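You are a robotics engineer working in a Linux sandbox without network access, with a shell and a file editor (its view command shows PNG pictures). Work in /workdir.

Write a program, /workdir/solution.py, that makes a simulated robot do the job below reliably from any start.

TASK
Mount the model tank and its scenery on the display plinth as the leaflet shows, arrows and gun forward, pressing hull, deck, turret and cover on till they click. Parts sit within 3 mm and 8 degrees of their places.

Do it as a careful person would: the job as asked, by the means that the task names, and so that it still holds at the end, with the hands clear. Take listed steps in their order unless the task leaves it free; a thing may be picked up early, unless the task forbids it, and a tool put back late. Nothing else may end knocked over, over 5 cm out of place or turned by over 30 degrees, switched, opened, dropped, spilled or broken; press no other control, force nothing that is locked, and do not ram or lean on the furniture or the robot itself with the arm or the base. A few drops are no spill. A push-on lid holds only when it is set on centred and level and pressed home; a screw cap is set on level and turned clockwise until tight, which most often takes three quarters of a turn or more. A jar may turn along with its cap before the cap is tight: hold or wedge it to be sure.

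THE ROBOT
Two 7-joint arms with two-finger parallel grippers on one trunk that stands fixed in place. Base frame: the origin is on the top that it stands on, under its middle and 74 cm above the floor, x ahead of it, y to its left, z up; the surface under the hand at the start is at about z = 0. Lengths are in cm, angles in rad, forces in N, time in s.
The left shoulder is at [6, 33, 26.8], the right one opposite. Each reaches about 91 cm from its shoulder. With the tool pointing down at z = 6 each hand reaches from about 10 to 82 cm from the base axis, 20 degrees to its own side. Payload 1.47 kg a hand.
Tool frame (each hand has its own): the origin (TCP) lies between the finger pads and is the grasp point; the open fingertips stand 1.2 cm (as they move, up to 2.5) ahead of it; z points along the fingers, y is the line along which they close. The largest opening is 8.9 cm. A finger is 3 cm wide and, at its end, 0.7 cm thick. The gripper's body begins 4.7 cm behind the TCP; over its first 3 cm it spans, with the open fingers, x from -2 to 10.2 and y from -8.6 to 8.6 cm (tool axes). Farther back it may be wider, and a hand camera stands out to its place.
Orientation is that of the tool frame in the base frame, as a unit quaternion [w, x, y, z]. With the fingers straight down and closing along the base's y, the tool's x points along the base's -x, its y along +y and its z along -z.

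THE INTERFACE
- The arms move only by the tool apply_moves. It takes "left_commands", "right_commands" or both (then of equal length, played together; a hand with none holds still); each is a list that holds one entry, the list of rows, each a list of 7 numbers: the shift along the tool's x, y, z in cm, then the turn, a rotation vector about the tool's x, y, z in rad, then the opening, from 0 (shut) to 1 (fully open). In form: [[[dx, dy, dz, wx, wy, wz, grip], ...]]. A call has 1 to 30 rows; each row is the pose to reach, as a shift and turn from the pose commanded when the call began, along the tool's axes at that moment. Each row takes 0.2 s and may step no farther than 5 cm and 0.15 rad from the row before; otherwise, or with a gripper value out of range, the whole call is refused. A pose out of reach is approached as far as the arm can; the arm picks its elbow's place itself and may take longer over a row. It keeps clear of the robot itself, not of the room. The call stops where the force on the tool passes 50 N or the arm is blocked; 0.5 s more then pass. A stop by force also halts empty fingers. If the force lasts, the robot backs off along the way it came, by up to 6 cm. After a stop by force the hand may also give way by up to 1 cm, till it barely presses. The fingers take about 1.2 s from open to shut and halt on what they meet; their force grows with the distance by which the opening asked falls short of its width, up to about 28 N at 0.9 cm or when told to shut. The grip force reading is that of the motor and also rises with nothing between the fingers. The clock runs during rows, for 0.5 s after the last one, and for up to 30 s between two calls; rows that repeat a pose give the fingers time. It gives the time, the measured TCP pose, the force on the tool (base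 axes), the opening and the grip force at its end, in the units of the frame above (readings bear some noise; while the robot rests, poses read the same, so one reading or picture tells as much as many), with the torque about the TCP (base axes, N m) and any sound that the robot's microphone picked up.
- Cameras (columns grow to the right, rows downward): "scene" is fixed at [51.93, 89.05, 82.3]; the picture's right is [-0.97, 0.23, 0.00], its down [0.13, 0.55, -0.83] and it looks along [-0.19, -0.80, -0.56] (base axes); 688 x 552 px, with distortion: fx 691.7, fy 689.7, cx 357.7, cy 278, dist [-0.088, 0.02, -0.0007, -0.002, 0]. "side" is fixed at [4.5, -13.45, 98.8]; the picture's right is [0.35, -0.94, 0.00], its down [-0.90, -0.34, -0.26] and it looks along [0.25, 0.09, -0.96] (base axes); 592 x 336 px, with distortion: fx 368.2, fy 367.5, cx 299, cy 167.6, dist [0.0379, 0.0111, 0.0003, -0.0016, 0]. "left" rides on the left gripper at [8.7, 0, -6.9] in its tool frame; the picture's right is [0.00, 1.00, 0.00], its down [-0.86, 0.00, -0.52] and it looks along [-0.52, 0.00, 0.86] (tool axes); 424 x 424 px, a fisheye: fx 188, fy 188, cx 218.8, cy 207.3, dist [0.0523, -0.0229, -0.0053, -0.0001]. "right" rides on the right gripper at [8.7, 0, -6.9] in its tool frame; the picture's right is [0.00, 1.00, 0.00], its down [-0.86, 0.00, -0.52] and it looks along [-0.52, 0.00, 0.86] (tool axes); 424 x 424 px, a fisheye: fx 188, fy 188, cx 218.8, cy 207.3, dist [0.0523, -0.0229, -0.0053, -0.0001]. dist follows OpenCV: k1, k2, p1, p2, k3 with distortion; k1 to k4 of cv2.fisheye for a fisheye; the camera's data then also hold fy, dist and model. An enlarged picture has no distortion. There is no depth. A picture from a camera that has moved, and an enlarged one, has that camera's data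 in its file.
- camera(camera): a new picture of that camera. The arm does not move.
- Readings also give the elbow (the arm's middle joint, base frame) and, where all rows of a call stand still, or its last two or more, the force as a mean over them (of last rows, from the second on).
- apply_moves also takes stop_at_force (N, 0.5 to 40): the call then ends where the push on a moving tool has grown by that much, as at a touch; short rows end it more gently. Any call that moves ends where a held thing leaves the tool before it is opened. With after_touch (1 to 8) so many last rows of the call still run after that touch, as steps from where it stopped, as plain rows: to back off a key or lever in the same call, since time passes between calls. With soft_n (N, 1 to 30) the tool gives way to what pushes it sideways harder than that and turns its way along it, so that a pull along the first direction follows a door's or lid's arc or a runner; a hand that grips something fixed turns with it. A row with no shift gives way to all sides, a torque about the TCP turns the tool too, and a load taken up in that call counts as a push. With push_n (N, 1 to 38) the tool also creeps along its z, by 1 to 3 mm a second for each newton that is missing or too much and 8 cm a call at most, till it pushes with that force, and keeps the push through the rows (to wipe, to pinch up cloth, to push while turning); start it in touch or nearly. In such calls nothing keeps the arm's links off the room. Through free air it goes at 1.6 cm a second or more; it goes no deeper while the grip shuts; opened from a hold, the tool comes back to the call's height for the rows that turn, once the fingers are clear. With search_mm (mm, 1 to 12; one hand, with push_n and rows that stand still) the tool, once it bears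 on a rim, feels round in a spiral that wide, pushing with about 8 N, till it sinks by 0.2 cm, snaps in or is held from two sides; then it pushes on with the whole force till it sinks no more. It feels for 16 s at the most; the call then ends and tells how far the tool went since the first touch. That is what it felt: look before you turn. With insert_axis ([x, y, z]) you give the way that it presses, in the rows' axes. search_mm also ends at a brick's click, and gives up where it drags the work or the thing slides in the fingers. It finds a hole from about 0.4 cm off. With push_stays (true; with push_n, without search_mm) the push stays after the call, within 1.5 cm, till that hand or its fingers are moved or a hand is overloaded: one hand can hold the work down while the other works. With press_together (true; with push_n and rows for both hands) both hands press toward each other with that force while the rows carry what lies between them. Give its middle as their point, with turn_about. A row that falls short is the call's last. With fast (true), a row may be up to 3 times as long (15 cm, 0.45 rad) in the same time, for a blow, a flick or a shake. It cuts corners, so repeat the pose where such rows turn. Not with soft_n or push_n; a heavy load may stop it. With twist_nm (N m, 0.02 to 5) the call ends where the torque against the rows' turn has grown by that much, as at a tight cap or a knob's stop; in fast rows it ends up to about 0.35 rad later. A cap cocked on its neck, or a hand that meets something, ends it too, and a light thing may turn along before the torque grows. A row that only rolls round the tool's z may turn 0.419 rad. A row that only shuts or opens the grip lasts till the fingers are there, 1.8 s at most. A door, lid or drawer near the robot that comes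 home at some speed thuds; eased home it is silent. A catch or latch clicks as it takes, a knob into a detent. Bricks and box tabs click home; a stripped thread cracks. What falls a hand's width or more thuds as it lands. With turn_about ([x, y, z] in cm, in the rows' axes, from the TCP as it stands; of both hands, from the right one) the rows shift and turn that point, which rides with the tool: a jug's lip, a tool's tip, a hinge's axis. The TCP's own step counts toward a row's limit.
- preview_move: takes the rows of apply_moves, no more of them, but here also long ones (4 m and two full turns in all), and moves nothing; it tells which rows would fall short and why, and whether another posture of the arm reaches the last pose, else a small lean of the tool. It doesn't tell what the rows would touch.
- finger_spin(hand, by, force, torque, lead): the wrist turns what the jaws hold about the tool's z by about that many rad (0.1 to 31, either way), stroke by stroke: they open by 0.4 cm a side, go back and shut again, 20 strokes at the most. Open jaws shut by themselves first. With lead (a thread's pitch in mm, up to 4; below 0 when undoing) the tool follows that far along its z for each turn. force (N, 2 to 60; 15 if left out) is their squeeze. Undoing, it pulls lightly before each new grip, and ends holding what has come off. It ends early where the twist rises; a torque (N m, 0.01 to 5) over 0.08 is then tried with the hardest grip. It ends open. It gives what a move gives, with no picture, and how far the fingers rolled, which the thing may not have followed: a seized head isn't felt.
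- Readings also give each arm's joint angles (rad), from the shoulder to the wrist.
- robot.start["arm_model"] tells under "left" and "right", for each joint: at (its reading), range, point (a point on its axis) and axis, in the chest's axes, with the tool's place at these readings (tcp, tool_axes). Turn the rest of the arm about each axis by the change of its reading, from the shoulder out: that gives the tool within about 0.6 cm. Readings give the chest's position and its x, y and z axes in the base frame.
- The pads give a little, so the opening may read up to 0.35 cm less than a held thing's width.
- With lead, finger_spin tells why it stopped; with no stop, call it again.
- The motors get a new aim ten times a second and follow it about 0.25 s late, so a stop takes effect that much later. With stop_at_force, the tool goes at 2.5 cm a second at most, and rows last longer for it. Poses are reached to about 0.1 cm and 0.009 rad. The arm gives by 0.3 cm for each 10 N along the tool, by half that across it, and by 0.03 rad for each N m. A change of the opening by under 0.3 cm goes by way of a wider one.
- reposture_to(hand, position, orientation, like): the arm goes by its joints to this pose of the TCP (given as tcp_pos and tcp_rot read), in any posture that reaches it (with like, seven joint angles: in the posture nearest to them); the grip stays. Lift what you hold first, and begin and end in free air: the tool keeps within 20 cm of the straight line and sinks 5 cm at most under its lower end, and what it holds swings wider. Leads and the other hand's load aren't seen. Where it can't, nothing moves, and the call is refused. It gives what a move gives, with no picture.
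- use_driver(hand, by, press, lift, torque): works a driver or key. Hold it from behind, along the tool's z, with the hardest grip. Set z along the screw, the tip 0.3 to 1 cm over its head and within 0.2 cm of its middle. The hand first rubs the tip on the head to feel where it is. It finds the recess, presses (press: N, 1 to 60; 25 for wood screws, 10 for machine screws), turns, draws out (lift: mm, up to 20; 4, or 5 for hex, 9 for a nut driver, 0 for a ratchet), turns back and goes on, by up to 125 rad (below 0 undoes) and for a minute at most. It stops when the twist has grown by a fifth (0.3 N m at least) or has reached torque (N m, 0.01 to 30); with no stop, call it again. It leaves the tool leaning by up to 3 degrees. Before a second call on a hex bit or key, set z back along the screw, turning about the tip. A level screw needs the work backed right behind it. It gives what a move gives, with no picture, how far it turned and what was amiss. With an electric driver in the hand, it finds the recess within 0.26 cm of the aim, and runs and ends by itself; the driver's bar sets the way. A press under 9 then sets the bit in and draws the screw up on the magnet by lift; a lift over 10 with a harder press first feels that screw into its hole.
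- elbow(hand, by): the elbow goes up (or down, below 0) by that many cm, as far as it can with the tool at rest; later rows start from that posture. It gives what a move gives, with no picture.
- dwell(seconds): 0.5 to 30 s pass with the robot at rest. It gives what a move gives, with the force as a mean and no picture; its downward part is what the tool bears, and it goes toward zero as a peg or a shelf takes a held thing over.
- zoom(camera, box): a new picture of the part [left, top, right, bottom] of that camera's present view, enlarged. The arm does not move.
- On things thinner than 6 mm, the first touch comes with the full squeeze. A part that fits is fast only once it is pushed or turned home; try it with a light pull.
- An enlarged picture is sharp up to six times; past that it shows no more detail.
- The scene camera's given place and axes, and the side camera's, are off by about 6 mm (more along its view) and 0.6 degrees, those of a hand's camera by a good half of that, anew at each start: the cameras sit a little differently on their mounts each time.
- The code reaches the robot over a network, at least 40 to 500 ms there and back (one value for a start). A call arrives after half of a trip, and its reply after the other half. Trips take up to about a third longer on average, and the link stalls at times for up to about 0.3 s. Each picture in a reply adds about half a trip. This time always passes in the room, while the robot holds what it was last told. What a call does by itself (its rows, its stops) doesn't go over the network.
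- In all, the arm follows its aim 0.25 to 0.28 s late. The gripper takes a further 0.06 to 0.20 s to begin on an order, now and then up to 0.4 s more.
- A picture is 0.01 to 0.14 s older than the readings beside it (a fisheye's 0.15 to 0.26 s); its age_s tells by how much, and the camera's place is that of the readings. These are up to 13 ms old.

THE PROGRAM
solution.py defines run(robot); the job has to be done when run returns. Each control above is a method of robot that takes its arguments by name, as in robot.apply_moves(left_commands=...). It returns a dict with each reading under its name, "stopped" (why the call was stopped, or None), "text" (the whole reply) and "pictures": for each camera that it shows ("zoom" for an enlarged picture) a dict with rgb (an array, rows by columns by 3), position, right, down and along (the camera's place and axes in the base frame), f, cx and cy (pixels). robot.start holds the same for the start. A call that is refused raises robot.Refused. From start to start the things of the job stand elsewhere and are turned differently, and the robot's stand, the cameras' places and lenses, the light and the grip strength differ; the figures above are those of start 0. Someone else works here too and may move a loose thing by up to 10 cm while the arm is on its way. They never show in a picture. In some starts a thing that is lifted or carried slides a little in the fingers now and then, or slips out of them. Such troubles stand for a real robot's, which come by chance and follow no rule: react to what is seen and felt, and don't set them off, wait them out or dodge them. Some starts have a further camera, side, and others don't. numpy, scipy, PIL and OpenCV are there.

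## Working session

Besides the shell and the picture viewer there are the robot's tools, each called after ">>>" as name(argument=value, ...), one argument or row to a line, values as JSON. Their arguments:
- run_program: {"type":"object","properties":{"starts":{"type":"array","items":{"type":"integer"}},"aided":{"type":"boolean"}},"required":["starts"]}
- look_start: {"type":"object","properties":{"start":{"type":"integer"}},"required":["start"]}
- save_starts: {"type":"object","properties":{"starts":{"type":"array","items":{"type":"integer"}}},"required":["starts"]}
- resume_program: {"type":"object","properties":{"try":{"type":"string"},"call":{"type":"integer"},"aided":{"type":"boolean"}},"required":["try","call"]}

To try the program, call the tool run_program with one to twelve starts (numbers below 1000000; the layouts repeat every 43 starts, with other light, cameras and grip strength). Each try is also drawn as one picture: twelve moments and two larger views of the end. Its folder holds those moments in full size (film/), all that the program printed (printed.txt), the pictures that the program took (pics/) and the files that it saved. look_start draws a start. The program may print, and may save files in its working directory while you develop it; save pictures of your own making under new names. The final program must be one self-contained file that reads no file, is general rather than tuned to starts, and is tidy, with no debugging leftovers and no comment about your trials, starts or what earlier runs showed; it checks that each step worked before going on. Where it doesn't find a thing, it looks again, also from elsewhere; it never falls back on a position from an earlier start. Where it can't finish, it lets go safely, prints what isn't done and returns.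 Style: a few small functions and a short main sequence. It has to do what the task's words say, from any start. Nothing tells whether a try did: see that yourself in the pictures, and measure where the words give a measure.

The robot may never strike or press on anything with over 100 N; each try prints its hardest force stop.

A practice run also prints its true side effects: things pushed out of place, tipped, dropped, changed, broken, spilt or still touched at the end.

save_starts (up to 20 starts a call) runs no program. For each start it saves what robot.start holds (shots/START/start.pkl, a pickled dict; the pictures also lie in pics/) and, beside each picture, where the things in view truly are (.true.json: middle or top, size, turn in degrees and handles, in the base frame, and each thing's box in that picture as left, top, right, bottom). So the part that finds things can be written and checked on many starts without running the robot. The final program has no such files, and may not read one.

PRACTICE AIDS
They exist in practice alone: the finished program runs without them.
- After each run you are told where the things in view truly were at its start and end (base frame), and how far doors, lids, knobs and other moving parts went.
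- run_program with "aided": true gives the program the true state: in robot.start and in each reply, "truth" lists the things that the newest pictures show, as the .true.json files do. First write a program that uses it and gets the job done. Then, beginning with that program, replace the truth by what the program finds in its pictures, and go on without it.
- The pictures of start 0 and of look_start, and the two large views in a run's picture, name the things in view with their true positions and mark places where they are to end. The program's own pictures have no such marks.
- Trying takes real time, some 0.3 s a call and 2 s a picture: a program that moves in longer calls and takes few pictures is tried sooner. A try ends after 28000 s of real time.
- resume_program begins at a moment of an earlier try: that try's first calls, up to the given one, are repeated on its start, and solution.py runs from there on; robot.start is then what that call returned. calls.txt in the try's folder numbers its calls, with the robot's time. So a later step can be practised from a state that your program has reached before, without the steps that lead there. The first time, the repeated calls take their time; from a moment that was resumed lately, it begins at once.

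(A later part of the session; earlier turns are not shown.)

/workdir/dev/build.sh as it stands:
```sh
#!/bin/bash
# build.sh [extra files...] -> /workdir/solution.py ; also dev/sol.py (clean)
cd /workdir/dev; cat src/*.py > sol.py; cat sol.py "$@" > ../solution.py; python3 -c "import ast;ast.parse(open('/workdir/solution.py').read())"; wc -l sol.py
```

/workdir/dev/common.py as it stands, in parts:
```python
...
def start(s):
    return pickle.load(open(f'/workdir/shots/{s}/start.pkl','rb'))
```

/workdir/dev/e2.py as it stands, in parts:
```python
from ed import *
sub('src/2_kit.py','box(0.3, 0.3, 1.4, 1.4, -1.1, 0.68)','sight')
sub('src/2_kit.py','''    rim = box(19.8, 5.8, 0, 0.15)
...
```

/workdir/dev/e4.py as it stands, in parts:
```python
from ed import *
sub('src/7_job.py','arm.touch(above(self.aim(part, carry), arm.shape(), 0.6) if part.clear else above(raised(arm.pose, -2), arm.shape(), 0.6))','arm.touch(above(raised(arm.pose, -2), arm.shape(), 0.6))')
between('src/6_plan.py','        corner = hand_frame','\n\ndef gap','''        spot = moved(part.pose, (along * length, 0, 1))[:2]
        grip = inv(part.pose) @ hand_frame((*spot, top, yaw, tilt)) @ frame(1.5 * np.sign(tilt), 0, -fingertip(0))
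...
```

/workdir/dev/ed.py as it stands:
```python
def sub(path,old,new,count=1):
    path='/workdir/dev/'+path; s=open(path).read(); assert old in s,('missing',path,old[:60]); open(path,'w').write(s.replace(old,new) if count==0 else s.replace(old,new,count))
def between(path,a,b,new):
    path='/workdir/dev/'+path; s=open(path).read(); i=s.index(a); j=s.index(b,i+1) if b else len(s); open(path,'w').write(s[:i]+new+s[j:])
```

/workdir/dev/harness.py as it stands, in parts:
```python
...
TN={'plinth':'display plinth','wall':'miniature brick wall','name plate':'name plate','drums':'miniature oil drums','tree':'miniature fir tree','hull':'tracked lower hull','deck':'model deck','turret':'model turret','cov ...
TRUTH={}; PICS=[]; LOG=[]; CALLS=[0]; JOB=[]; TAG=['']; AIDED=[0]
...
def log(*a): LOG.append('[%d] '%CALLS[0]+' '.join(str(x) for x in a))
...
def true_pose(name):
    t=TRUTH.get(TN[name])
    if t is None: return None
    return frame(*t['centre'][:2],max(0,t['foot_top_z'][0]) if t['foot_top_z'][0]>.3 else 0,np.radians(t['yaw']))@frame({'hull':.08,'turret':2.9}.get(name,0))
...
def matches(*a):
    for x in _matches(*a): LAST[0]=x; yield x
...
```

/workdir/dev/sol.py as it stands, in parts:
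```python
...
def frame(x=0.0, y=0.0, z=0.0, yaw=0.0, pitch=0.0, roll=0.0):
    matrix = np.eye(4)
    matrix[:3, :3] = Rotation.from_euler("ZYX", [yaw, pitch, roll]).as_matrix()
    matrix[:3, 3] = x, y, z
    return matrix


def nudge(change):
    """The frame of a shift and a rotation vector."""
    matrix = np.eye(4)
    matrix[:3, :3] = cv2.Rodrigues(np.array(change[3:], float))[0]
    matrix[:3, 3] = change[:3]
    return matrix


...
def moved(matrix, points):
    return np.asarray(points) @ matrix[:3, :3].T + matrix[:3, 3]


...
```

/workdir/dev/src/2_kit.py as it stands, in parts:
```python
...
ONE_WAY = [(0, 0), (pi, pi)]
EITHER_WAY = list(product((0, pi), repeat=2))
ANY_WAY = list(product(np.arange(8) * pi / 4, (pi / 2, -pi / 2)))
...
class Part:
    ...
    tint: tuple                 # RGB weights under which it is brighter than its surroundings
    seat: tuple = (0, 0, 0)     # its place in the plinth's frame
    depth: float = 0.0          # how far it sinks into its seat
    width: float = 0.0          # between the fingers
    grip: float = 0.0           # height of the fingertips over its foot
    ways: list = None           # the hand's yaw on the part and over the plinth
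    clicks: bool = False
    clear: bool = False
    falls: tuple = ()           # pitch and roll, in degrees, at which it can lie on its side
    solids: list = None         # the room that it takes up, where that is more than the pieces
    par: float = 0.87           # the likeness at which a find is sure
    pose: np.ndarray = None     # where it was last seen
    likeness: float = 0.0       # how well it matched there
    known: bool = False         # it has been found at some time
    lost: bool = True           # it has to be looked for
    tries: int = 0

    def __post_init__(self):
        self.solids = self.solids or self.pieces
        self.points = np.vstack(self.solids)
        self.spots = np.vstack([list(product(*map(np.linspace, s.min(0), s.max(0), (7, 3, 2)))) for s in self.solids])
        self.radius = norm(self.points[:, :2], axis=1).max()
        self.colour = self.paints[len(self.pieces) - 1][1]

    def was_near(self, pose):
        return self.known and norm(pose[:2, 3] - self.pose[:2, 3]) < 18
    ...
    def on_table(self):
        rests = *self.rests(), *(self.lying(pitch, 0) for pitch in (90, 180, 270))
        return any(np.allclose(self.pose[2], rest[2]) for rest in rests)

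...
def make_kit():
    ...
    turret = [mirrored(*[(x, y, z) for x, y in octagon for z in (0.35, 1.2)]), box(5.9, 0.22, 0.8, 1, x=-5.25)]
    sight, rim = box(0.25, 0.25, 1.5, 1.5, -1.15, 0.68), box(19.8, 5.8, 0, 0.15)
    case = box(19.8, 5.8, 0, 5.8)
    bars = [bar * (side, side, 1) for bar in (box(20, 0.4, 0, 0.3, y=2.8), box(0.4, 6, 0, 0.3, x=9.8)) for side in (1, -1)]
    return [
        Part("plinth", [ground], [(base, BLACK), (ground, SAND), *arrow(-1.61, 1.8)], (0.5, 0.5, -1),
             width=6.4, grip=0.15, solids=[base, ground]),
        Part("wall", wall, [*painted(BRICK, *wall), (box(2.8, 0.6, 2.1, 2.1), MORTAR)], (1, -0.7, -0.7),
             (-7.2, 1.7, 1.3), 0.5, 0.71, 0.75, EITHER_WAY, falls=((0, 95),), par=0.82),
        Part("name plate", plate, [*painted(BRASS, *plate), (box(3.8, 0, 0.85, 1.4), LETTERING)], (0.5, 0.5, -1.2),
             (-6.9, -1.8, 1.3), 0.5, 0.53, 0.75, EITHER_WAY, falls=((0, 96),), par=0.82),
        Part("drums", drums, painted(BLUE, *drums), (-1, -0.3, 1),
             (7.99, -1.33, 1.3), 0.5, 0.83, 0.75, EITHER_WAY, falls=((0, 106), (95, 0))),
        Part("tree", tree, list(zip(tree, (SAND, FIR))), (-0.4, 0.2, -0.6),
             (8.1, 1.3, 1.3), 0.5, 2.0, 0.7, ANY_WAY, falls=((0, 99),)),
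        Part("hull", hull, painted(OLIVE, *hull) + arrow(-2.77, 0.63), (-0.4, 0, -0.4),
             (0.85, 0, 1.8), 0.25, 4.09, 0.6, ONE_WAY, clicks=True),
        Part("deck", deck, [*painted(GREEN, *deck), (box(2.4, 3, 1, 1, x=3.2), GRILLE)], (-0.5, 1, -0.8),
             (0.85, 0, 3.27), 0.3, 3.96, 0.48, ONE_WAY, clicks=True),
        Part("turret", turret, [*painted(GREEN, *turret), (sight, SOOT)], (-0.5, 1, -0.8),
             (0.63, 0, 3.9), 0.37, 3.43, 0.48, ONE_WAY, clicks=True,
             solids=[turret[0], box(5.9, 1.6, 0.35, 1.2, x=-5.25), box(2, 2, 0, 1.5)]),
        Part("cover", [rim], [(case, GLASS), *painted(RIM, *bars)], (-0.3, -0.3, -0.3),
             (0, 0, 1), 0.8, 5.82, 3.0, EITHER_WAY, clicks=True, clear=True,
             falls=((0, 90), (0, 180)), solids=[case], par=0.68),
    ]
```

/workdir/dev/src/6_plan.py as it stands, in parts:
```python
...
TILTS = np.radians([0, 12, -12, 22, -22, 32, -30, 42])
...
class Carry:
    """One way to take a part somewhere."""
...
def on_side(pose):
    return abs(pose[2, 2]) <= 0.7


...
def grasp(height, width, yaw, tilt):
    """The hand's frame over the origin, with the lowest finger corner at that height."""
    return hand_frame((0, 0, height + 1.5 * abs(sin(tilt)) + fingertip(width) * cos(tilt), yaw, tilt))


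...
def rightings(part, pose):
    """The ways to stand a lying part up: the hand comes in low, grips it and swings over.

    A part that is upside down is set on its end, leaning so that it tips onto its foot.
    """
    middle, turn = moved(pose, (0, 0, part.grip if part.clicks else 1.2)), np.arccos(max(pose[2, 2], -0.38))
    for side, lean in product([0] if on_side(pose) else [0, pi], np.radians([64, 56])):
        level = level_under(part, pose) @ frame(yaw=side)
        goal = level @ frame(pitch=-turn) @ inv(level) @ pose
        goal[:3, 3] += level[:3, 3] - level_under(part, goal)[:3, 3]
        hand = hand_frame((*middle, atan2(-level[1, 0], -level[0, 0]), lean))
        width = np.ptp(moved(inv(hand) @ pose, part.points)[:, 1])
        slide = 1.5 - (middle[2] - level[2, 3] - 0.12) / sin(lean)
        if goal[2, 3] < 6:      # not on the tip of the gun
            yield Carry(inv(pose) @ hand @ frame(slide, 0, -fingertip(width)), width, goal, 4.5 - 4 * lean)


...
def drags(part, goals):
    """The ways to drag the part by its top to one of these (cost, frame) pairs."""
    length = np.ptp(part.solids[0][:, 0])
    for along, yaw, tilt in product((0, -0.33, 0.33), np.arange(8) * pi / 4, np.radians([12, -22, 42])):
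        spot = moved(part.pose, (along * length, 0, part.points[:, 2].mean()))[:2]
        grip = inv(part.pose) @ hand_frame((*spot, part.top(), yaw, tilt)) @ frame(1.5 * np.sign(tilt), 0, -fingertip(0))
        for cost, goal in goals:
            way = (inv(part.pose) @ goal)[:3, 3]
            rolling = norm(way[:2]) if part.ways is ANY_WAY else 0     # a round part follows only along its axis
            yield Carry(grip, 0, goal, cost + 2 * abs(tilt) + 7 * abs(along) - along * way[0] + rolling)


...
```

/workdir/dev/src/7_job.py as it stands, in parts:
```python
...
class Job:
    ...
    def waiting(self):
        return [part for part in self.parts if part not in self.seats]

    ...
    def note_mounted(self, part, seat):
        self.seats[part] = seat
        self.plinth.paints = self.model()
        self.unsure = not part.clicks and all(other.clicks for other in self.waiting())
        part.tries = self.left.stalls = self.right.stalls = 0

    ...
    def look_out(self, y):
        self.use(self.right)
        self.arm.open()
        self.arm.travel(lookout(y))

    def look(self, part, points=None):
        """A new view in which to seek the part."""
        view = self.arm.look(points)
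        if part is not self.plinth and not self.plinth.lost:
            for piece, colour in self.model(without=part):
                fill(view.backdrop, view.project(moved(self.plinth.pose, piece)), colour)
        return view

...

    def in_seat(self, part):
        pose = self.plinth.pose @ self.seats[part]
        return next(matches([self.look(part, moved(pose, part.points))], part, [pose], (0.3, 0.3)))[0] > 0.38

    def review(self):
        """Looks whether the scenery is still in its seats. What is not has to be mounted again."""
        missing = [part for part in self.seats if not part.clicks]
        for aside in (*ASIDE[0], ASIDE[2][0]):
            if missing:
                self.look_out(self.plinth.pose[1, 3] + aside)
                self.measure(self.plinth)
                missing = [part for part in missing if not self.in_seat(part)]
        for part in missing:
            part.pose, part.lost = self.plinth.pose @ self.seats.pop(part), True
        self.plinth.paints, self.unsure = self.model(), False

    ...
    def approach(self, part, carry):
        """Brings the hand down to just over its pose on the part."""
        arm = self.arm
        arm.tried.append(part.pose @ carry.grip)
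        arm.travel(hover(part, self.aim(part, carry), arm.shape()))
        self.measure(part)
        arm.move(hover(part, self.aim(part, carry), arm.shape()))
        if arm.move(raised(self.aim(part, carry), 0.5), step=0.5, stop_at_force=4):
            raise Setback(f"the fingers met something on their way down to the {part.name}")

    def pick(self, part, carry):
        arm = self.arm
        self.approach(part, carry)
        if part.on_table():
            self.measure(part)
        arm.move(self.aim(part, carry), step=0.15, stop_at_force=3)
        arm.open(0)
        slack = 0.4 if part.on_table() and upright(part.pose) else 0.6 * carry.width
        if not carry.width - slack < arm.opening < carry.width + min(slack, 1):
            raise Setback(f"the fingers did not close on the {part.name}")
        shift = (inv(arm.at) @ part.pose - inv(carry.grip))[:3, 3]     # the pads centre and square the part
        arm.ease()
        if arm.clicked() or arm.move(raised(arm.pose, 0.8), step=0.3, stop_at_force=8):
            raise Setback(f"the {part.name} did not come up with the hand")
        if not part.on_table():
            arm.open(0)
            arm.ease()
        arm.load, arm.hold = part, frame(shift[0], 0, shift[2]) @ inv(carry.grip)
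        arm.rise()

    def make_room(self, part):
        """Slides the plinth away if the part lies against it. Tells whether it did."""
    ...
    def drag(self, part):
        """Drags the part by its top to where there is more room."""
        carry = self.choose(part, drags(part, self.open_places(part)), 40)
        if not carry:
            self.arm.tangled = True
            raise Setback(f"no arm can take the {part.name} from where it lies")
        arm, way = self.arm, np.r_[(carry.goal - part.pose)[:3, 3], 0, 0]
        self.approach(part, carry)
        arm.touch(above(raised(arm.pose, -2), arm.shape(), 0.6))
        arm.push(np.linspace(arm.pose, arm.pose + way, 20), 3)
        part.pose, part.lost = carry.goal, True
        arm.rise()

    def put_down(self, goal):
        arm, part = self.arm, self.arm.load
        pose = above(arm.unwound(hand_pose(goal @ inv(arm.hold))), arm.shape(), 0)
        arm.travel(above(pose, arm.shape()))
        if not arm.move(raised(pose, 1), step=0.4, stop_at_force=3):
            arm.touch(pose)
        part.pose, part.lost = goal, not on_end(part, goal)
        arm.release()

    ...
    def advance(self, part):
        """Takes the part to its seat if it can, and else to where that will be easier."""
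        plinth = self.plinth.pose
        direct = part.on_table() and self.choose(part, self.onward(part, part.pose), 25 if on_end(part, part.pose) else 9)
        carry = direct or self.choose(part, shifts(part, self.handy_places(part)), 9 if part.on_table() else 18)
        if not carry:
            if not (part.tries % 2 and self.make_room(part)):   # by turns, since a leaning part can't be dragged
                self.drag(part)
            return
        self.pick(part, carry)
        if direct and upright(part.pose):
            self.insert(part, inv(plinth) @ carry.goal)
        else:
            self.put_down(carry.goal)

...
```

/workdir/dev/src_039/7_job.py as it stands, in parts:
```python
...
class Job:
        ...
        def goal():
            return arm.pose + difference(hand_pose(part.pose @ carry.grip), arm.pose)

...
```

```bash
cd /workdir/dev; cat > e1.py <<'E'
from ed import *
J='src/7_job.py'; K='src/2_kit.py'; P='src/6_plan.py'
sub(K,'falls=((0, 95),), par=0.82)','falls=((0, 95), (0, 180)), par=0.82)')
sub(K,'falls=((0, 106), (95, 0)))','falls=((0, 106), (95, 0), (0, 180)))')
sub(K,'4.09, 0.6, ONE_WAY, clicks=True)','4.09, 0.6, ONE_WAY, clicks=True, falls=((0, 90),))')
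sub(K,'''3.43, 0.48, ONE_WAY, clicks=True,''','''3.43, 0.48, ONE_WAY, clicks=True, falls=((0, 90),),''')
sub(K,'at which it can lie on its side','at which it can lie after a fall')
sub(K,'''    tries: int = 0
''','''    tries: int = 0
    misses: int = 0             # grips that have failed in a row
''')
sub(P,'''        if goal[2, 3] < 6:      # not on the tip of the gun''','''        if width < 7 and goal[2, 3] < 6:    # not on the tip of the gun''')
sub(P,'''            rolling = norm(way[:2]) if part.ways is ANY_WAY else 0     # a round part follows only along its axis
            yield Carry(grip, 0, goal, cost + 2 * abs(tilt) + 7 * abs(along) - along * way[0] + rolling)''',
'''            askew = norm(way[:2]) * (part.ways is not EITHER_WAY)   # along its z the tree follows and a tank part tips
            yield Carry(grip, 0, goal, cost + 2 * abs(tilt) + 7 * abs(along) - along * way[0] + askew)''')
between(J,'''    def in_seat(self, part):''','''    def review(self):''','''    def in_seat(self, part):
        """Tells whether the part shows in its seat, standing rather than leaning."""
        pose = self.plinth.pose @ self.seats[part]
        view = self.look(part, moved(pose, part.points))
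        leans = [pose @ nudge([0, 0, 0.4, 0.7 * cos(turn), 0.7 * sin(turn), 0]) for turn in np.arange(8) * pi / 4]
        standing, leaning = (next(matches([view], part, poses, (0.3, 0.3)))[0] for poses in ([pose], leans))
        return standing > max(0.38, leaning - 0.06)

''')
sub(J,'''        arm = self.arm
        self.approach(part, carry)
        if part.on_table():''','''        arm = self.arm
        part.misses += 1
        self.approach(part, carry)
        if part.on_table():''')
sub(J,'''        arm.load, arm.hold = part, frame(shift[0], 0, shift[2]) @ inv(carry.grip)''','''        arm.load, arm.hold, part.misses = part, frame(shift[0], 0, shift[2]) @ inv(carry.grip), 0''')
sub(J,'''    def put_down(self, goal):''','''    def dislodge(self, part):
        """Frees a part that can't be gripped. The two ways take turns, since a leaning part can't be dragged."""
        part.misses = 0
        if not (part.tries % 2 and self.make_room(part)):
            self.drag(part)

    def put_down(self, goal):''')
between(J,'''        if not carry:
            if not (part.tries % 2''','''        self.pick(part, carry)''','''        if not carry or part.misses > 2:
            self.dislodge(part)
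            return
''')
E
python3 e1.py
cat > res.py <<'E'


def survey(self):
    self.look_out(self.arm.pose[1]) if False else None
    for y in (-45, -20, 5, 25):
        self.look_out(y); self.arm.look()
    T = true_pose('plinth')
    for p in self.kit:
        t = TRUTH[TN[p.name]]
        p.pose, p.known, p.lost = frame(*t['centre'][:2]), True, True
        if p is self.plinth: p.pose = T
        elif t['foot_top_z'][0] > .5 and norm((inv(T) @ true_pose(p.name))[:2, 3] - p.seat[:2]) < 1.5 and t['tilt'] < 50:
            self.note_mounted(p, frame(*p.seat)); p.lost = False
            continue
        elif t['tilt'] < 3: p.pose, p.lost, p.likeness = true_pose(p.name), False, .9
        self.places.append(p.pose[:2, 3])
    self.unsure = True
    self.waiting()[0].tries = 1
    log('RESUMED', [p.name for p in self.seats])
Job.survey = survey
_run2 = run
def run(robot):
    robot.start.update(robot.apply_moves(right_commands=[[[0,0,0,0,0,0,1.0]]], left_commands=[[[0,0,0,0,0,0,1.0]]]))
    robot.start["pictures"] = {s: robot.camera(camera=s)["pictures"][s] for s in ("left", "right")}
    _run2(robot)
E
./build.sh harness.py res.py; grep -n "slipped" ../runs/083_start26/log.txt;  grep -H -A14 "DROP turret" ../runs/*/log.txt | grep -E "inspect.*, (8[0-9]|9[0-9]|10[0-9]), \[" | cut -c1-190
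```

```text
1346 sol.py
18:[76] PRINT Setback: the wall slipped out of the fingers. 
115:[295] PRINT Setback: the hull slipped out of the fingers. 
189:[504] PRINT Setback: the deck slipped out of the fingers. 
../runs/045_start16/log.txt-[395] inspect turret [ 38. -32.] 0.75 LOW ([37.92, -32.63, 0.35, -55.0], 'up', ([35.7, -29.8, 1.7], -57.0, 95, [-0.1, 3.5]))
../runs/045_start16/log.txt-[399] inspect turret [ 58. -18.] 0.70 LOW ([58.5, -18.8, 0.35, -90.0], 'up', ([35.7, -29.8, 1.7], -57.0, 95, [-0.1, 3.5]))
../runs/045_start16/log.txt-[403] inspect turret [ 10. -10.] 0.51 LOW ([12.53, -12.29, 0.32, 167.71], 'up', ([35.7, -29.8, 1.7], -57.0, 95, [-0.1, 3.5]))
../runs/045_start16/log.txt-[410] inspect turret [ 37. -32.] 0.75 LOW ([37.76, -32.47, 0.35, -55.0], 'up', ([35.7, -29.8, 1.7], -57.0, 95, [-0.1, 3.5]))
../runs/045_start16/log.txt-[416] inspect turret [ 12. -13.] 0.55 LOW ([13.2, -12.79, 0.35, 170.0], 'up', ([35.7, -29.8, 1.7], -57.0, 95, [-0.1, 3.5]))
../runs/045_start16/log.txt-[420] inspect turret [60.  3.] 0.58 LOW ([60.09, 1.0, 0.35, 110.0], 'up', ([35.7, -29.8, 1.7], -57.0, 95, [-0.1, 3.5]))
../runs/045_start16/log.txt-[428] inspect turret [ 42. -29.] 0.28 LOW ([39.79, -31.17, 0.35, 25.0], 'up', ([35.7, -29.8, 1.7], -57.0, 95, [-0.1, 3.5]))
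```

>>> resume_program(
  try="083_start5",
  call=152,
  aided=true,
)

```text
start 5: the program ran to its end; ended at 800 s after 247 calls; force stops 0; side effects: none; picture: runs/084_start5/film.png
truly, at the start (base frame, cm): display plinth middle [30.7, -9.5, 1.2], turned 40.0 degrees; miniature brick wall middle [39.8, 3.3, 1.2], turned 38.0 degrees; name plate middle [27.6, -28.7, 1.0], turned 94.0 degrees; miniature fir tree middle [46.4, -20.8, 2.1], turned 124.0 degrees; miniature oil drums middle [48.3, 9.1, 0.9], turned 47.0 degrees; tracked lower hull middle [20.5, -25.5, 0.9], turned -75.0 degrees; model deck middle [36.5, -27.7, 0.5], turned -76.0 degrees; model turret middle [47.0, -32.3, 0.7], turned -109.0 degrees; clear display cover middle [27.1, 22.0, 2.9], turned 40.0 degrees; toy tank carton middle [67.0, 29.1, 15.0], turned -92.0 degrees; display case leaflet middle [64.0, -12.9, 13.3], turned -92.0 degrees; toy tank carton middle [67.0, 29.5, 5.0], turned -89.0 degrees; commander figure middle [45.0, 46.0, 1.7], turned -90.0 degrees; turret roof middle [36.5, 45.1, 0.8], turned -84.0 degrees
truly, at the end (base frame, cm): display plinth middle [31.0, -9.4, 1.2], turned 40.0 degrees; miniature brick wall middle [24.4, -12.8, 2.5], turned 40.0 degrees; name plate middle [26.9, -15.2, 2.3], turned 40.0 degrees; miniature fir tree middle [36.3, -3.1, 3.4], turned 172.0 degrees; miniature oil drums middle [37.9, -5.2, 2.2], turned -140.0 degrees; tracked lower hull middle [31.6, -8.9, 2.7], turned 40.0 degrees; model deck middle [31.6, -8.9, 3.8], turned 40.0 degrees; model turret middle [29.3, -10.9, 4.6], turned 41.0 degrees; clear display cover middle [31.0, -9.4, 3.9], turned 40.0 degrees; toy tank carton middle [67.0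, 29.1, 15.0], turned -92.0 degrees; commander figure middle [45.0, 46.0, 1.7], turned -90.0 degrees
Setback: the turret did not show at the expected place.
All parts are mounted.
```

>>> resume_program(
  try="083_start9",
  call=385,
  aided=true,
)

```text
start 9: the program ran to its end; ended at 1463 s after 297 calls; force stops 0; side effects: none; picture: runs/085_start9/film.png
truly, at the start (base frame, cm): display plinth middle [17.6, -6.8, 1.2], turned -2.0 degrees; miniature brick wall middle [35.1, 1.1, 1.2], turned 36.0 degrees; name plate middle [23.3, -16.9, 1.0], turned -103.0 degrees; miniature fir tree middle [27.2, 3.1, 2.1], turned 71.0 degrees; miniature oil drums middle [29.7, -13.8, 0.9], turned -156.0 degrees; tracked lower hull middle [28.5, -27.2, 0.9], turned -77.0 degrees; model deck middle [45.6, -7.4, 0.5], turned 166.0 degrees; model turret middle [44.7, -26.4, 0.7], turned 84.0 degrees; clear display cover middle [28.9, 12.4, 2.9], turned 167.0 degrees; display case leaflet middle [64.2, -8.3, 13.3], turned -92.0 degrees; toy tank carton middle [67.0, 29.1, 15.0], turned -92.0 degrees; toy tank carton middle [67.0, 29.5, 5.0], turned -89.0 degrees
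truly, at the end (base frame, cm): display plinth middle [18.0, -7.1, 1.2], turned -3.0 degrees; miniature brick wall middle [11.0, -5.1, 2.5], turned -3.0 degrees; name plate middle [11.0, -8.6, 2.3], turned 177.0 degrees; miniature fir tree middle [25.0, -5.9, 3.3], turned 102.0 degrees; miniature oil drums middle [25.9, -8.9, 2.2], turned 177.0 degrees; tracked lower hull middle [18.9, -7.2, 2.7], turned -3.0 degrees; model deck middle [29.8, -10.3, 0.8], turned 69.0 degrees; model turret middle [44.7, -26.4, 0.7], turned 84.0 degrees; clear display cover middle [28.9, 12.4, 2.9], turned 167.0 degrees; toy tank carton middle [67.0, 29.1, 15.0], turned -92.0 degrees; commander figure middle [45.0, 46.0, 1.7], turned -90.0 degrees
Setback: the fingers met something on their way down to the tree.
Setback: the fingers met something on their way down to the tree.
Setback: the fingers met something on their way down to the tree.
Setback: the tree did not show at the expected place.
Setback: the fingers met something on their way down to the tree.
Setback: the fingers met something on their way down to the tree.
Setback: the fingers met something on their way down to the tree.
Setback: the tree did not show at the expected place.
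Setback: the fingers met something on their way down to the tree.
Setback: the fingers met something on their way down to the tree.
Setback: the fingers met something on their way down to the tree.
Setback: the fingers met something on their way down to the tree.
Not mounted: tree, deck, turret, cover.
```

```bash
cd /workdir/dev; grep -E "MOVED|choose.*\(|DONE|DRAG|room|put_down|inspect|guard|RESUMED" ../runs/085_start9/log.txt | grep -v LOW | cut -c1-150 | head -24; echo; grep -E "choose.*\(|DONE|DRAG|room|put_down|inspect" ../runs/084_start5/log.txt | cut -c1-150 | head -13
```

```text
[9] RESUMED ['wall', 'name plate', 'drums', 'tree', 'hull']
[28] DONE wall ('off', [0.04, -0.05, 0.0, -0.0], 'tilt', 0)
[34] inspect tree [26. -7.] 0.96  ([24.97, -6.18, 1.04, -99.11], 'up', ([24.9, -5.6, 3.3], 102.0, 46, [0.8, 5.7]))
[34] WARN make_room False ([18.1, -6.9, 1.2], -2.0, 0, [0.0, 2.4]) ([24.9, -5.6, 3.3], 102.0, 46, [0.8, 5.7])
[48] choose 40 ('right', [25.31, -5.42, 7.37, 0.79, 0.21], [30.85, -3.12, 7.37, 0.79, 0.21], np.float64(7.7))
[55] DRAGGED [31.17 -4.05  1.58] ([24.9, -5.6, 3.3], 102.0, 46, [0.8, 5.7])
[62] inspect tree [27. -6.] 0.96  ([25.52, -5.74, 1.19, -110.18], 'up', ([24.9, -5.6, 3.3], 102.0, 46, [0.8, 5.7]))
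[63] choose 18 ('right', [25.13, -5.6, 4.51, 1.22, 0.56], [29.05, 1.35, 3.32, 0.79, 0.56], np.float64(12.5))
[68] WARN guard [ 0.07 -0.04  1.27] 4 F [-0.3, -0.1, -0.5]
[77] inspect tree [27. -6.] 0.96  ([25.53, -5.83, 1.18, -91.8], 'up', ([24.9, -5.7, 3.3], 102.0, 46, [0.8, 5.7]))
[78] choose 18 ('right', [25.53, -5.82, 4.12, -0.03, 0.0], [29.34, 1.06, 2.94, 0.79, 0.0], np.float64(16.0))
[83] WARN guard [-0.1   0.05  1.41] 4 F [-0.7, 0.5, 1.7]
[92] inspect tree [27. -6.] 0.95  ([25.56, -5.76, 1.3, -111.82], 'up', ([24.9, -5.7, 3.3], 102.0, 46, [0.8, 5.7]))
[108] choose 18 ('left', [25.14, -5.59, 4.6, -1.95, -0.52], [29.03, 0.73, 3.31, -0.79, -0.52], np.float64(8.9))
[112] MOVED miniature fir tree [24.9, -5.7, 3.3] 102.0 -> [24.9, -5.9, 3.3] 101.0 46
[112] WARN guard [0.08 0.   0.96] 4 F [0.1, -0.3, 0.0]
[121] inspect tree [27. -6.] 0.95  ([25.51, -6.04, 1.3, -99.64], 'up', ([24.9, -5.9, 3.3], 101.0, 46, [0.8, 5.7]))
[122] choose 18 ('right', [26.3, -6.18, 4.19, -0.17, 0.0], [29.91, 1.62, 2.89, 0.79, 0.0], np.float64(9.1))
[122] WARN make_room False ([18.0, -7.1, 1.2], -3.0, 0, [0.0, 2.4]) ([24.9, -5.9, 3.3], 101.0, 46, [0.8, 5.7])
[123] choose 40 ('right', [25.18, -5.0, 7.67, 1.57, 0.21], [30.72, -2.7, 7.67, 1.57, 0.21], np.float64(7.9))
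[135] inspect tree [27. -6.] 0.96  ([25.56, -6.03, 1.41, -110.01], 'up', ([24.9, -5.9, 3.3], 101.0, 46, [0.8, 5.7]))
[136] choose 18 ('right', [26.31, -6.3, 4.28, -0.35, 0.0], [29.92, 1.61, 2.87, 0.79, 0.0], np.float64(11.4))
[141] WARN guard [ 0.02 -0.03  0.7 ] 4 F [0.1, 0.7, 1.4]
[150] inspect tree [27. -7.] 0.95  ([25.59, -6.05, 1.28, -101.38], 'up', ([24.9, -5.9, 3.3], 101.0, 46, [0.8, 5.7]))

[16] inspect plinth [31. -9.] 0.95  ('err', [-0.0, -0.31, 0.0, 0.0])
[21] DONE wall ('off', [0.02, 0.01, 0.0, 0.0], 'tilt', 0)
[37] choose 9 ('left', [48.3, 9.1, 3.23, -2.32, 0.0], [37.96, -5.57, 4.53, 0.69, 0.0], np.float64(1.9))
[61] DONE drums ('off', [0.01, -0.03, 0.0, -180.0], 'tilt', 0)
[76] choose 9 ('right', [46.4, -20.8, 3.2, 1.38, 0.0], [36.35, -3.24, 4.5, 2.26, 0.0], np.float64(2.1))
[99] DONE tree ('off', [0.01, 0.12, 0.0, 132.0], 'tilt', 0)
[107] choose 9 ('right', [20.52, -25.58, 3.37, -1.31, 0.38], [31.56, -8.58, 5.17, 0.71, 0.38], np.float64(3.0))
[130] DONE hull ('off', [0.09, -0.08, 0.0, 0.0], 'tilt', 0)
[131] choose 9 ('right', [36.5, -27.7, 2.87, -1.33, 0.0], [31.55, -8.73, 6.14, 0.71, 0.0], np.float64(0.8))
[153] DONE deck ('off', [0.01, -0.08, 0.03, 0.0], 'tilt', 0)
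[154] choose 9 ('right', [46.06, -35.04, 2.92, -1.9, 0.0], [31.45, -9.02, 6.82, 0.71, 0.0], np.float64(3.3))
[170] inspect turret [ 48. -28.] 0.94  ('err', [-0.08, -0.18, 0.0, 1.0])
[177] choose 9 ('right', [47.75, -27.36, 2.92, -1.83, 0.0], [31.58, -8.84, 6.82, 0.71, 0.0], np.float64(3.2))
```

```bash
cd /workdir/dev; cat > e1.py <<'E'
from ed import *
P='src/6_plan.py'
between(P,'''    for yaw, (tilt, aside) in product(np.arange(4)''','''def drags(''','''    lifts = [lift for lift in (0.5, 1) if not part.on_table() and height + lift < moved(lie, part.points)[:, 2].max() - 0.6]
    stances = *product(TILTS, [0]), (0, 0.8), (0, -0.8)
    for yaw, (tilt, aside), lift in product(np.arange(4) * pi / 2, stances, [0, *lifts]):
        crosswise = abs(sin(yaw)) > 0.5
        across = moved(frame(yaw=-yaw) @ lie, part.points)[:, 1]
        if np.ptp(across) < 7:
            width = np.ptp(across) if crosswise or on_side(lie) else part.width
            grip = inv(lie) @ grasp(height + lift, width, yaw, tilt) @ frame(aside, -(across.min() + across.max()) / 2)
            awkward = 6 * abs(tilt) + 2 * abs(aside) + 3 * lift + crosswise * (2 if on_side(lie) else 0.5)
            yield from (Carry(grip, width, goal, cost + awkward) for cost, goal in goals)


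''')
E
python3 e1.py; ./build.sh harness.py res.py
cn(){ grep -v preview ../runs/$1/calls.txt | sed -n "$2p"; }; cn 083_start5 152; cn 083_start12 382; cn 083_start26 297; cn 057_start3 78; grep -n "turret slipped" ../runs/045_start16/log.txt; cn 045_start16 388
```

```text
1348 sol.py
167 337.9 s apply_moves
407 895.1 s apply_moves
317 660.2 s apply_moves
86 186.9 s apply_moves
159:[386] PRINT Setback: the turret slipped out of the fingers. 
240:[597] PRINT Setback: the turret slipped out of the fingers. 
250:[624] PRINT Setback: the turret slipped out of the fingers. 
417 739.3 s apply_moves
```

>>> resume_program(
  try="083_start9",
  call=385,
  aided=true,
)

```text
start 9: the program ran to its end; ended at 1375 s after 324 calls; force stops 0; side effects: none; picture: runs/086_start9/film.png
truly, at the start (base frame, cm): display plinth middle [17.6, -6.8, 1.2], turned -2.0 degrees; miniature brick wall middle [35.1, 1.1, 1.2], turned 36.0 degrees; name plate middle [23.3, -16.9, 1.0], turned -103.0 degrees; miniature fir tree middle [27.2, 3.1, 2.1], turned 71.0 degrees; miniature oil drums middle [29.7, -13.8, 0.9], turned -156.0 degrees; tracked lower hull middle [28.5, -27.2, 0.9], turned -77.0 degrees; model deck middle [45.6, -7.4, 0.5], turned 166.0 degrees; model turret middle [44.7, -26.4, 0.7], turned 84.0 degrees; clear display cover middle [28.9, 12.4, 2.9], turned 167.0 degrees; display case leaflet middle [64.2, -8.3, 13.3], turned -92.0 degrees; toy tank carton middle [67.0, 29.1, 15.0], turned -92.0 degrees; toy tank carton middle [67.0, 29.5, 5.0], turned -89.0 degrees
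truly, at the end (base frame, cm): display plinth middle [14.7, -7.0, 1.2], turned -1.0 degrees; miniature brick wall middle [7.6, -5.1, 2.5], turned -1.0 degrees; name plate middle [7.8, -8.6, 2.3], turned 179.0 degrees; miniature fir tree middle [22.9, -5.9, 3.4], turned -134.0 degrees; miniature oil drums middle [22.7, -8.5, 2.2], turned 179.0 degrees; tracked lower hull middle [15.6, -7.0, 2.7], turned -1.0 degrees; model deck middle [15.5, -7.0, 3.8], turned -1.0 degrees; model turret middle [12.5, -6.9, 4.6], turned -2.0 degrees; clear display cover middle [14.7, -7.0, 3.9], turned 179.0 degrees; toy tank carton middle [67.0, 29.1, 15.0], turned -92.0 degrees; commander figure middle [45.0, 46.0, 1.7], turned -90.0 degrees
Setback: the views of the plinth do not agree.
All parts are mounted.
```

```bash
cd /workdir/dev; cat > one.py <<'E'

_work_on = Job.work_on; TARGET = []
def work_on(self, part):
    ok = _work_on(self, part)
    return ok and not (TARGET and TARGET[0] in self.seats)
Job.work_on = work_on
def survey2(self):
    survey(self); TARGET.append(self.waiting()[0])
Job.survey = survey2
E
./build.sh harness.py res.py one.py
```

```text
1348 sol.py
```

>>> resume_program(
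  try="083_start5",
  call=167,
  aided=true,
)

```text
start 5: the program ran to its end; ended at 1002 s after 267 calls; force stops 1, the hardest at 50 N; side effects: none; picture: runs/087_start5/film.png
truly, at the start (base frame, cm): display plinth middle [30.7, -9.5, 1.2], turned 40.0 degrees; miniature brick wall middle [39.8, 3.3, 1.2], turned 38.0 degrees; name plate middle [27.6, -28.7, 1.0], turned 94.0 degrees; miniature fir tree middle [46.4, -20.8, 2.1], turned 124.0 degrees; miniature oil drums middle [48.3, 9.1, 0.9], turned 47.0 degrees; tracked lower hull middle [20.5, -25.5, 0.9], turned -75.0 degrees; model deck middle [36.5, -27.7, 0.5], turned -76.0 degrees; model turret middle [47.0, -32.3, 0.7], turned -109.0 degrees; clear display cover middle [27.1, 22.0, 2.9], turned 40.0 degrees; toy tank carton middle [67.0, 29.1, 15.0], turned -92.0 degrees; display case leaflet middle [64.0, -12.9, 13.3], turned -92.0 degrees; toy tank carton middle [67.0, 29.5, 5.0], turned -89.0 degrees; commander figure middle [45.0, 46.0, 1.7], turned -90.0 degrees; turret roof middle [36.5, 45.1, 0.8], turned -84.0 degrees
truly, at the end (base frame, cm): display plinth middle [30.9, -9.4, 1.2], turned 39.0 degrees; miniature brick wall middle [24.3, -12.7, 2.5], turned 39.0 degrees; name plate middle [26.7, -15.2, 2.3], turned 40.0 degrees; miniature fir tree middle [46.4, -20.8, 2.1], turned 124.0 degrees; miniature oil drums middle [37.9, -5.3, 2.2], turned 40.0 degrees; tracked lower hull middle [20.5, -25.5, 0.9], turned -75.0 degrees; model deck middle [36.5, -27.7, 0.5], turned -76.0 degrees; model turret middle [47.0, -32.3, 0.7], turned -109.0 degrees; clear display cover middle [27.1, 22.0, 2.9], turned 40.0 degrees; toy tank carton middle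 [67.0, 29.1, 15.0], turned -92.0 degrees; commander figure middle [45.0, 46.0, 1.7], turned -90.0 degrees
Not mounted: tree, hull, deck, turret, cover.
```

>>> resume_program(
  try="083_start12",
  call=407,
  aided=true,
)

```text
start 12: the program ran to its end; ended at 1607 s after 274 calls; force stops 0; side effects: none; picture: runs/088_start12/film.png
truly, at the start (base frame, cm): display plinth middle [32.5, -25.9, 1.2], turned -89.0 degrees; miniature brick wall middle [48.7, -28.1, 1.2], turned -174.0 degrees; name plate middle [39.3, -43.4, 1.0], turned -60.0 degrees; miniature fir tree middle [21.1, -18.3, 2.1], turned 36.0 degrees; miniature oil drums middle [24.0, 2.6, 0.9], turned 52.0 degrees; tracked lower hull middle [16.6, -46.6, 0.9], turned 23.0 degrees; model deck middle [43.2, -35.0, 0.5], turned 158.0 degrees; model turret middle [29.6, -42.3, 0.7], turned 163.0 degrees; clear display cover middle [35.1, -8.5, 2.9], turned 3.0 degrees; toy tank carton middle [67.0, 9.1, 15.0], turned -92.0 degrees; display case leaflet middle [63.6, -30.5, 13.3], turned -92.0 degrees; toy tank carton middle [67.0, 9.5, 5.0], turned -89.0 degrees; commander figure middle [45.0, 26.0, 1.7], turned -90.0 degrees; turret roof middle [36.5, 25.1, 0.8], turned -84.0 degrees
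truly, at the end (base frame, cm): display plinth middle [32.5, -26.0, 1.2], turned -89.0 degrees; miniature brick wall middle [34.1, -18.7, 2.5], turned 91.0 degrees; name plate middle [30.6, -19.1, 2.3], turned 91.0 degrees; miniature fir tree middle [42.6, -39.7, 0.8], turned -88.0 degrees; miniature oil drums middle [31.3, -34.0, 2.2], turned -89.0 degrees; tracked lower hull middle [26.1, -29.8, 2.1], turned -97.0 degrees; model deck middle [43.2, -35.0, 0.5], turned 158.0 degrees; model turret middle [29.6, -42.3, 0.7], turned 163.0 degrees; clear display cover middle [35.1, -8.5, 2.9], turned 3.0 degrees; toy tank leaflet middle [63.9, 45.5, 13.3], turned -90.0 degrees
Setback: the tree did not show at the expected place.
Not mounted: tree, hull, deck, turret, cover.
```

>>> resume_program(
  try="083_start26",
  call=317,
  aided=true,
)

```text
start 26: the program ran to its end; ended at 1104 s after 198 calls; force stops 0; side effects: none; picture: runs/089_start26/film.png
truly, at the start (base frame, cm): display plinth middle [30.4, -12.3, 1.2], turned -90.0 degrees; miniature brick wall middle [23.4, -20.9, 1.2], turned 121.0 degrees; name plate middle [10.7, -22.0, 1.0], turned 85.0 degrees; miniature fir tree middle [38.4, -18.2, 2.1], turned 138.0 degrees; miniature oil drums middle [31.8, 2.8, 0.9], turned 178.0 degrees; tracked lower hull middle [31.2, -30.1, 0.9], turned 70.0 degrees; model deck middle [16.6, -10.8, 0.5], turned 159.0 degrees; model turret middle [46.1, -15.7, 0.7], turned -109.0 degrees; clear display cover middle [29.7, 22.0, 2.9], turned -175.0 degrees; display case leaflet middle [62.3, -5.5, 13.3], turned -89.0 degrees; toy tank carton middle [67.0, 29.1, 15.0], turned -92.0 degrees; toy tank carton middle [67.0, 29.5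, 5.0], turned -89.0 degrees; commander figure middle [45.0, 46.0, 1.7], turned -90.0 degrees; turret roof middle [36.6, 45.1, 0.8], turned -84.0 degrees
truly, at the end (base frame, cm): display plinth middle [30.2, -10.9, 1.2], turned -89.0 degrees; miniature brick wall middle [31.9, -3.7, 2.5], turned -89.0 degrees; name plate middle [28.4, -4.0, 2.3], turned 91.0 degrees; miniature fir tree middle [31.6, -19.0, 3.4], turned 108.0 degrees; miniature oil drums middle [29.1, -18.9, 2.2], turned -89.0 degrees; tracked lower hull middle [30.3, -11.7, 2.7], turned -89.0 degrees; model deck middle [16.6, -10.8, 0.5], turned 159.0 degrees; model turret middle [46.1, -15.7, 0.7], turned -109.0 degrees; clear display cover middle [29.7, 22.0, 2.9], turned -175.0 degrees; toy tank carton middle [67.0, 29.1, 15.0], turned -92.0 degrees; commander figure middle [45.0, 46.0, 1.7], turned -90.0 degrees
Setback: the fingers met something on their way down to the hull.
Setback: the fingers met something on their way down to the hull.
Setback: the fingers met something on their way down to the hull.
Not mounted: deck, turret, cover.
```

>>> resume_program(
  try="057_start3",
  call=86,
  aided=true,
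)

```text
start 3: the program ran to its end; ended at 1243 s after 407 calls; force stops 0; side effects: none; picture: runs/090_start3/film.png
truly, at the start (base frame, cm): display plinth middle [18.0, -11.3, 1.2], turned 54.0 degrees; miniature brick wall middle [40.2, -36.6, 1.2], turned 9.0 degrees; name plate middle [35.9, 14.4, 1.0], turned 114.0 degrees; miniature fir tree middle [34.3, -3.7, 2.1], turned 149.0 degrees; miniature oil drums middle [36.3, -30.4, 0.9], turned 63.0 degrees; tracked lower hull middle [20.2, -29.2, 0.9], turned -102.0 degrees; model deck middle [32.9, -13.5, 0.5], turned 120.0 degrees; model turret middle [44.3, -18.9, 0.7], turned 92.0 degrees; clear display cover middle [19.4, 18.0, 2.9], turned 86.0 degrees; display case leaflet middle [58.3, -7.1, 13.3], turned -92.0 degrees; toy tank carton middle [62.0, 29.1, 15.0], turned -92.0 degrees; toy tank carton middle [62.0, 29.5, 5.0], turned -89.0 degrees
truly, at the end (base frame, cm): display plinth middle [18.0, -11.3, 1.2], turned 54.0 degrees; miniature brick wall middle [29.0, -22.3, 1.2], turned -90.0 degrees; name plate middle [35.9, 14.4, 1.0], turned 114.0 degrees; miniature fir tree middle [34.3, -3.7, 2.1], turned 149.0 degrees; miniature oil drums middle [36.3, -30.4, 0.9], turned 63.0 degrees; tracked lower hull middle [20.2, -29.3, 0.9], turned -101.0 degrees; model deck middle [32.9, -13.5, 0.5], turned 120.0 degrees; model turret middle [44.3, -18.9, 0.7], turned 92.0 degrees; clear display cover middle [19.4, 18.0, 2.9], turned 86.0 degrees; toy tank carton middle [62.0, 29.1, 15.0], turned -92.0 degrees; toy tank leaflet middle [58.9, 65.5, 13.3], turned -90.0 degrees; commander figure middle [40.0, 46.0, 1.7], turned -90.0 degrees
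Not mounted: wall, name plate, drums, tree, hull, deck, turret, cover.
```

>>> resume_program(
  try="045_start16",
  call=417,
  aided=true,
)

```text
start 16: the program ran to its end; ended at 1700 s after 449 calls; force stops 0; side effects: none; picture: runs/091_start16/film.png
truly, at the start (base frame, cm): display plinth middle [17.9, -11.0, 1.2], turned 171.0 degrees; miniature brick wall middle [34.8, -10.9, 1.2], turned -150.0 degrees; name plate middle [42.1, -10.7, 1.0], turned -64.0 degrees; miniature fir tree middle [31.7, -16.4, 2.1], turned 48.0 degrees; miniature oil drums middle [33.7, -21.8, 0.9], turned 113.0 degrees; tracked lower hull middle [22.3, -23.5, 0.9], turned -58.0 degrees; model deck middle [34.8, -29.5, 0.5], turned 170.0 degrees; model turret middle [45.6, -30.2, 0.7], turned -71.0 degrees; clear display cover middle [26.6, 10.5, 2.9], turned 52.0 degrees; display case leaflet middle [62.5, -7.0, 13.3], turned -91.0 degrees; toy tank carton middle [67.0, 29.1, 15.0], turned -92.0 degrees
truly, at the end (base frame, cm): display plinth middle [18.5, -11.2, 1.2], turned 170.0 degrees; miniature brick wall middle [25.2, -14.1, 2.5], turned 170.0 degrees; name plate middle [25.5, -10.7, 2.3], turned 170.0 degrees; miniature fir tree middle [10.2, -11.2, 3.4], turned 71.0 degrees; miniature oil drums middle [10.8, -8.6, 2.2], turned -10.0 degrees; tracked lower hull middle [17.6, -11.1, 2.7], turned 171.0 degrees; model deck middle [17.7, -11.1, 3.8], turned 170.0 degrees; model turret middle [20.7, -11.6, 4.6], turned 170.0 degrees; clear display cover middle [26.6, 10.5, 2.9], turned 52.0 degrees; toy tank carton middle [67.0, 29.1, 15.0], turned -92.0 degrees
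Setback: the views of the plinth do not agree.
Setback: the turret did not show at the expected place.
Setback: the fingers met something on their way down to the turret.
Setback: the fingers met something on their way down to the turret.
Setback: the fingers met something on their way down to the turret.
Setback: the turret slipped out of the fingers.
Not mounted: cover.
```

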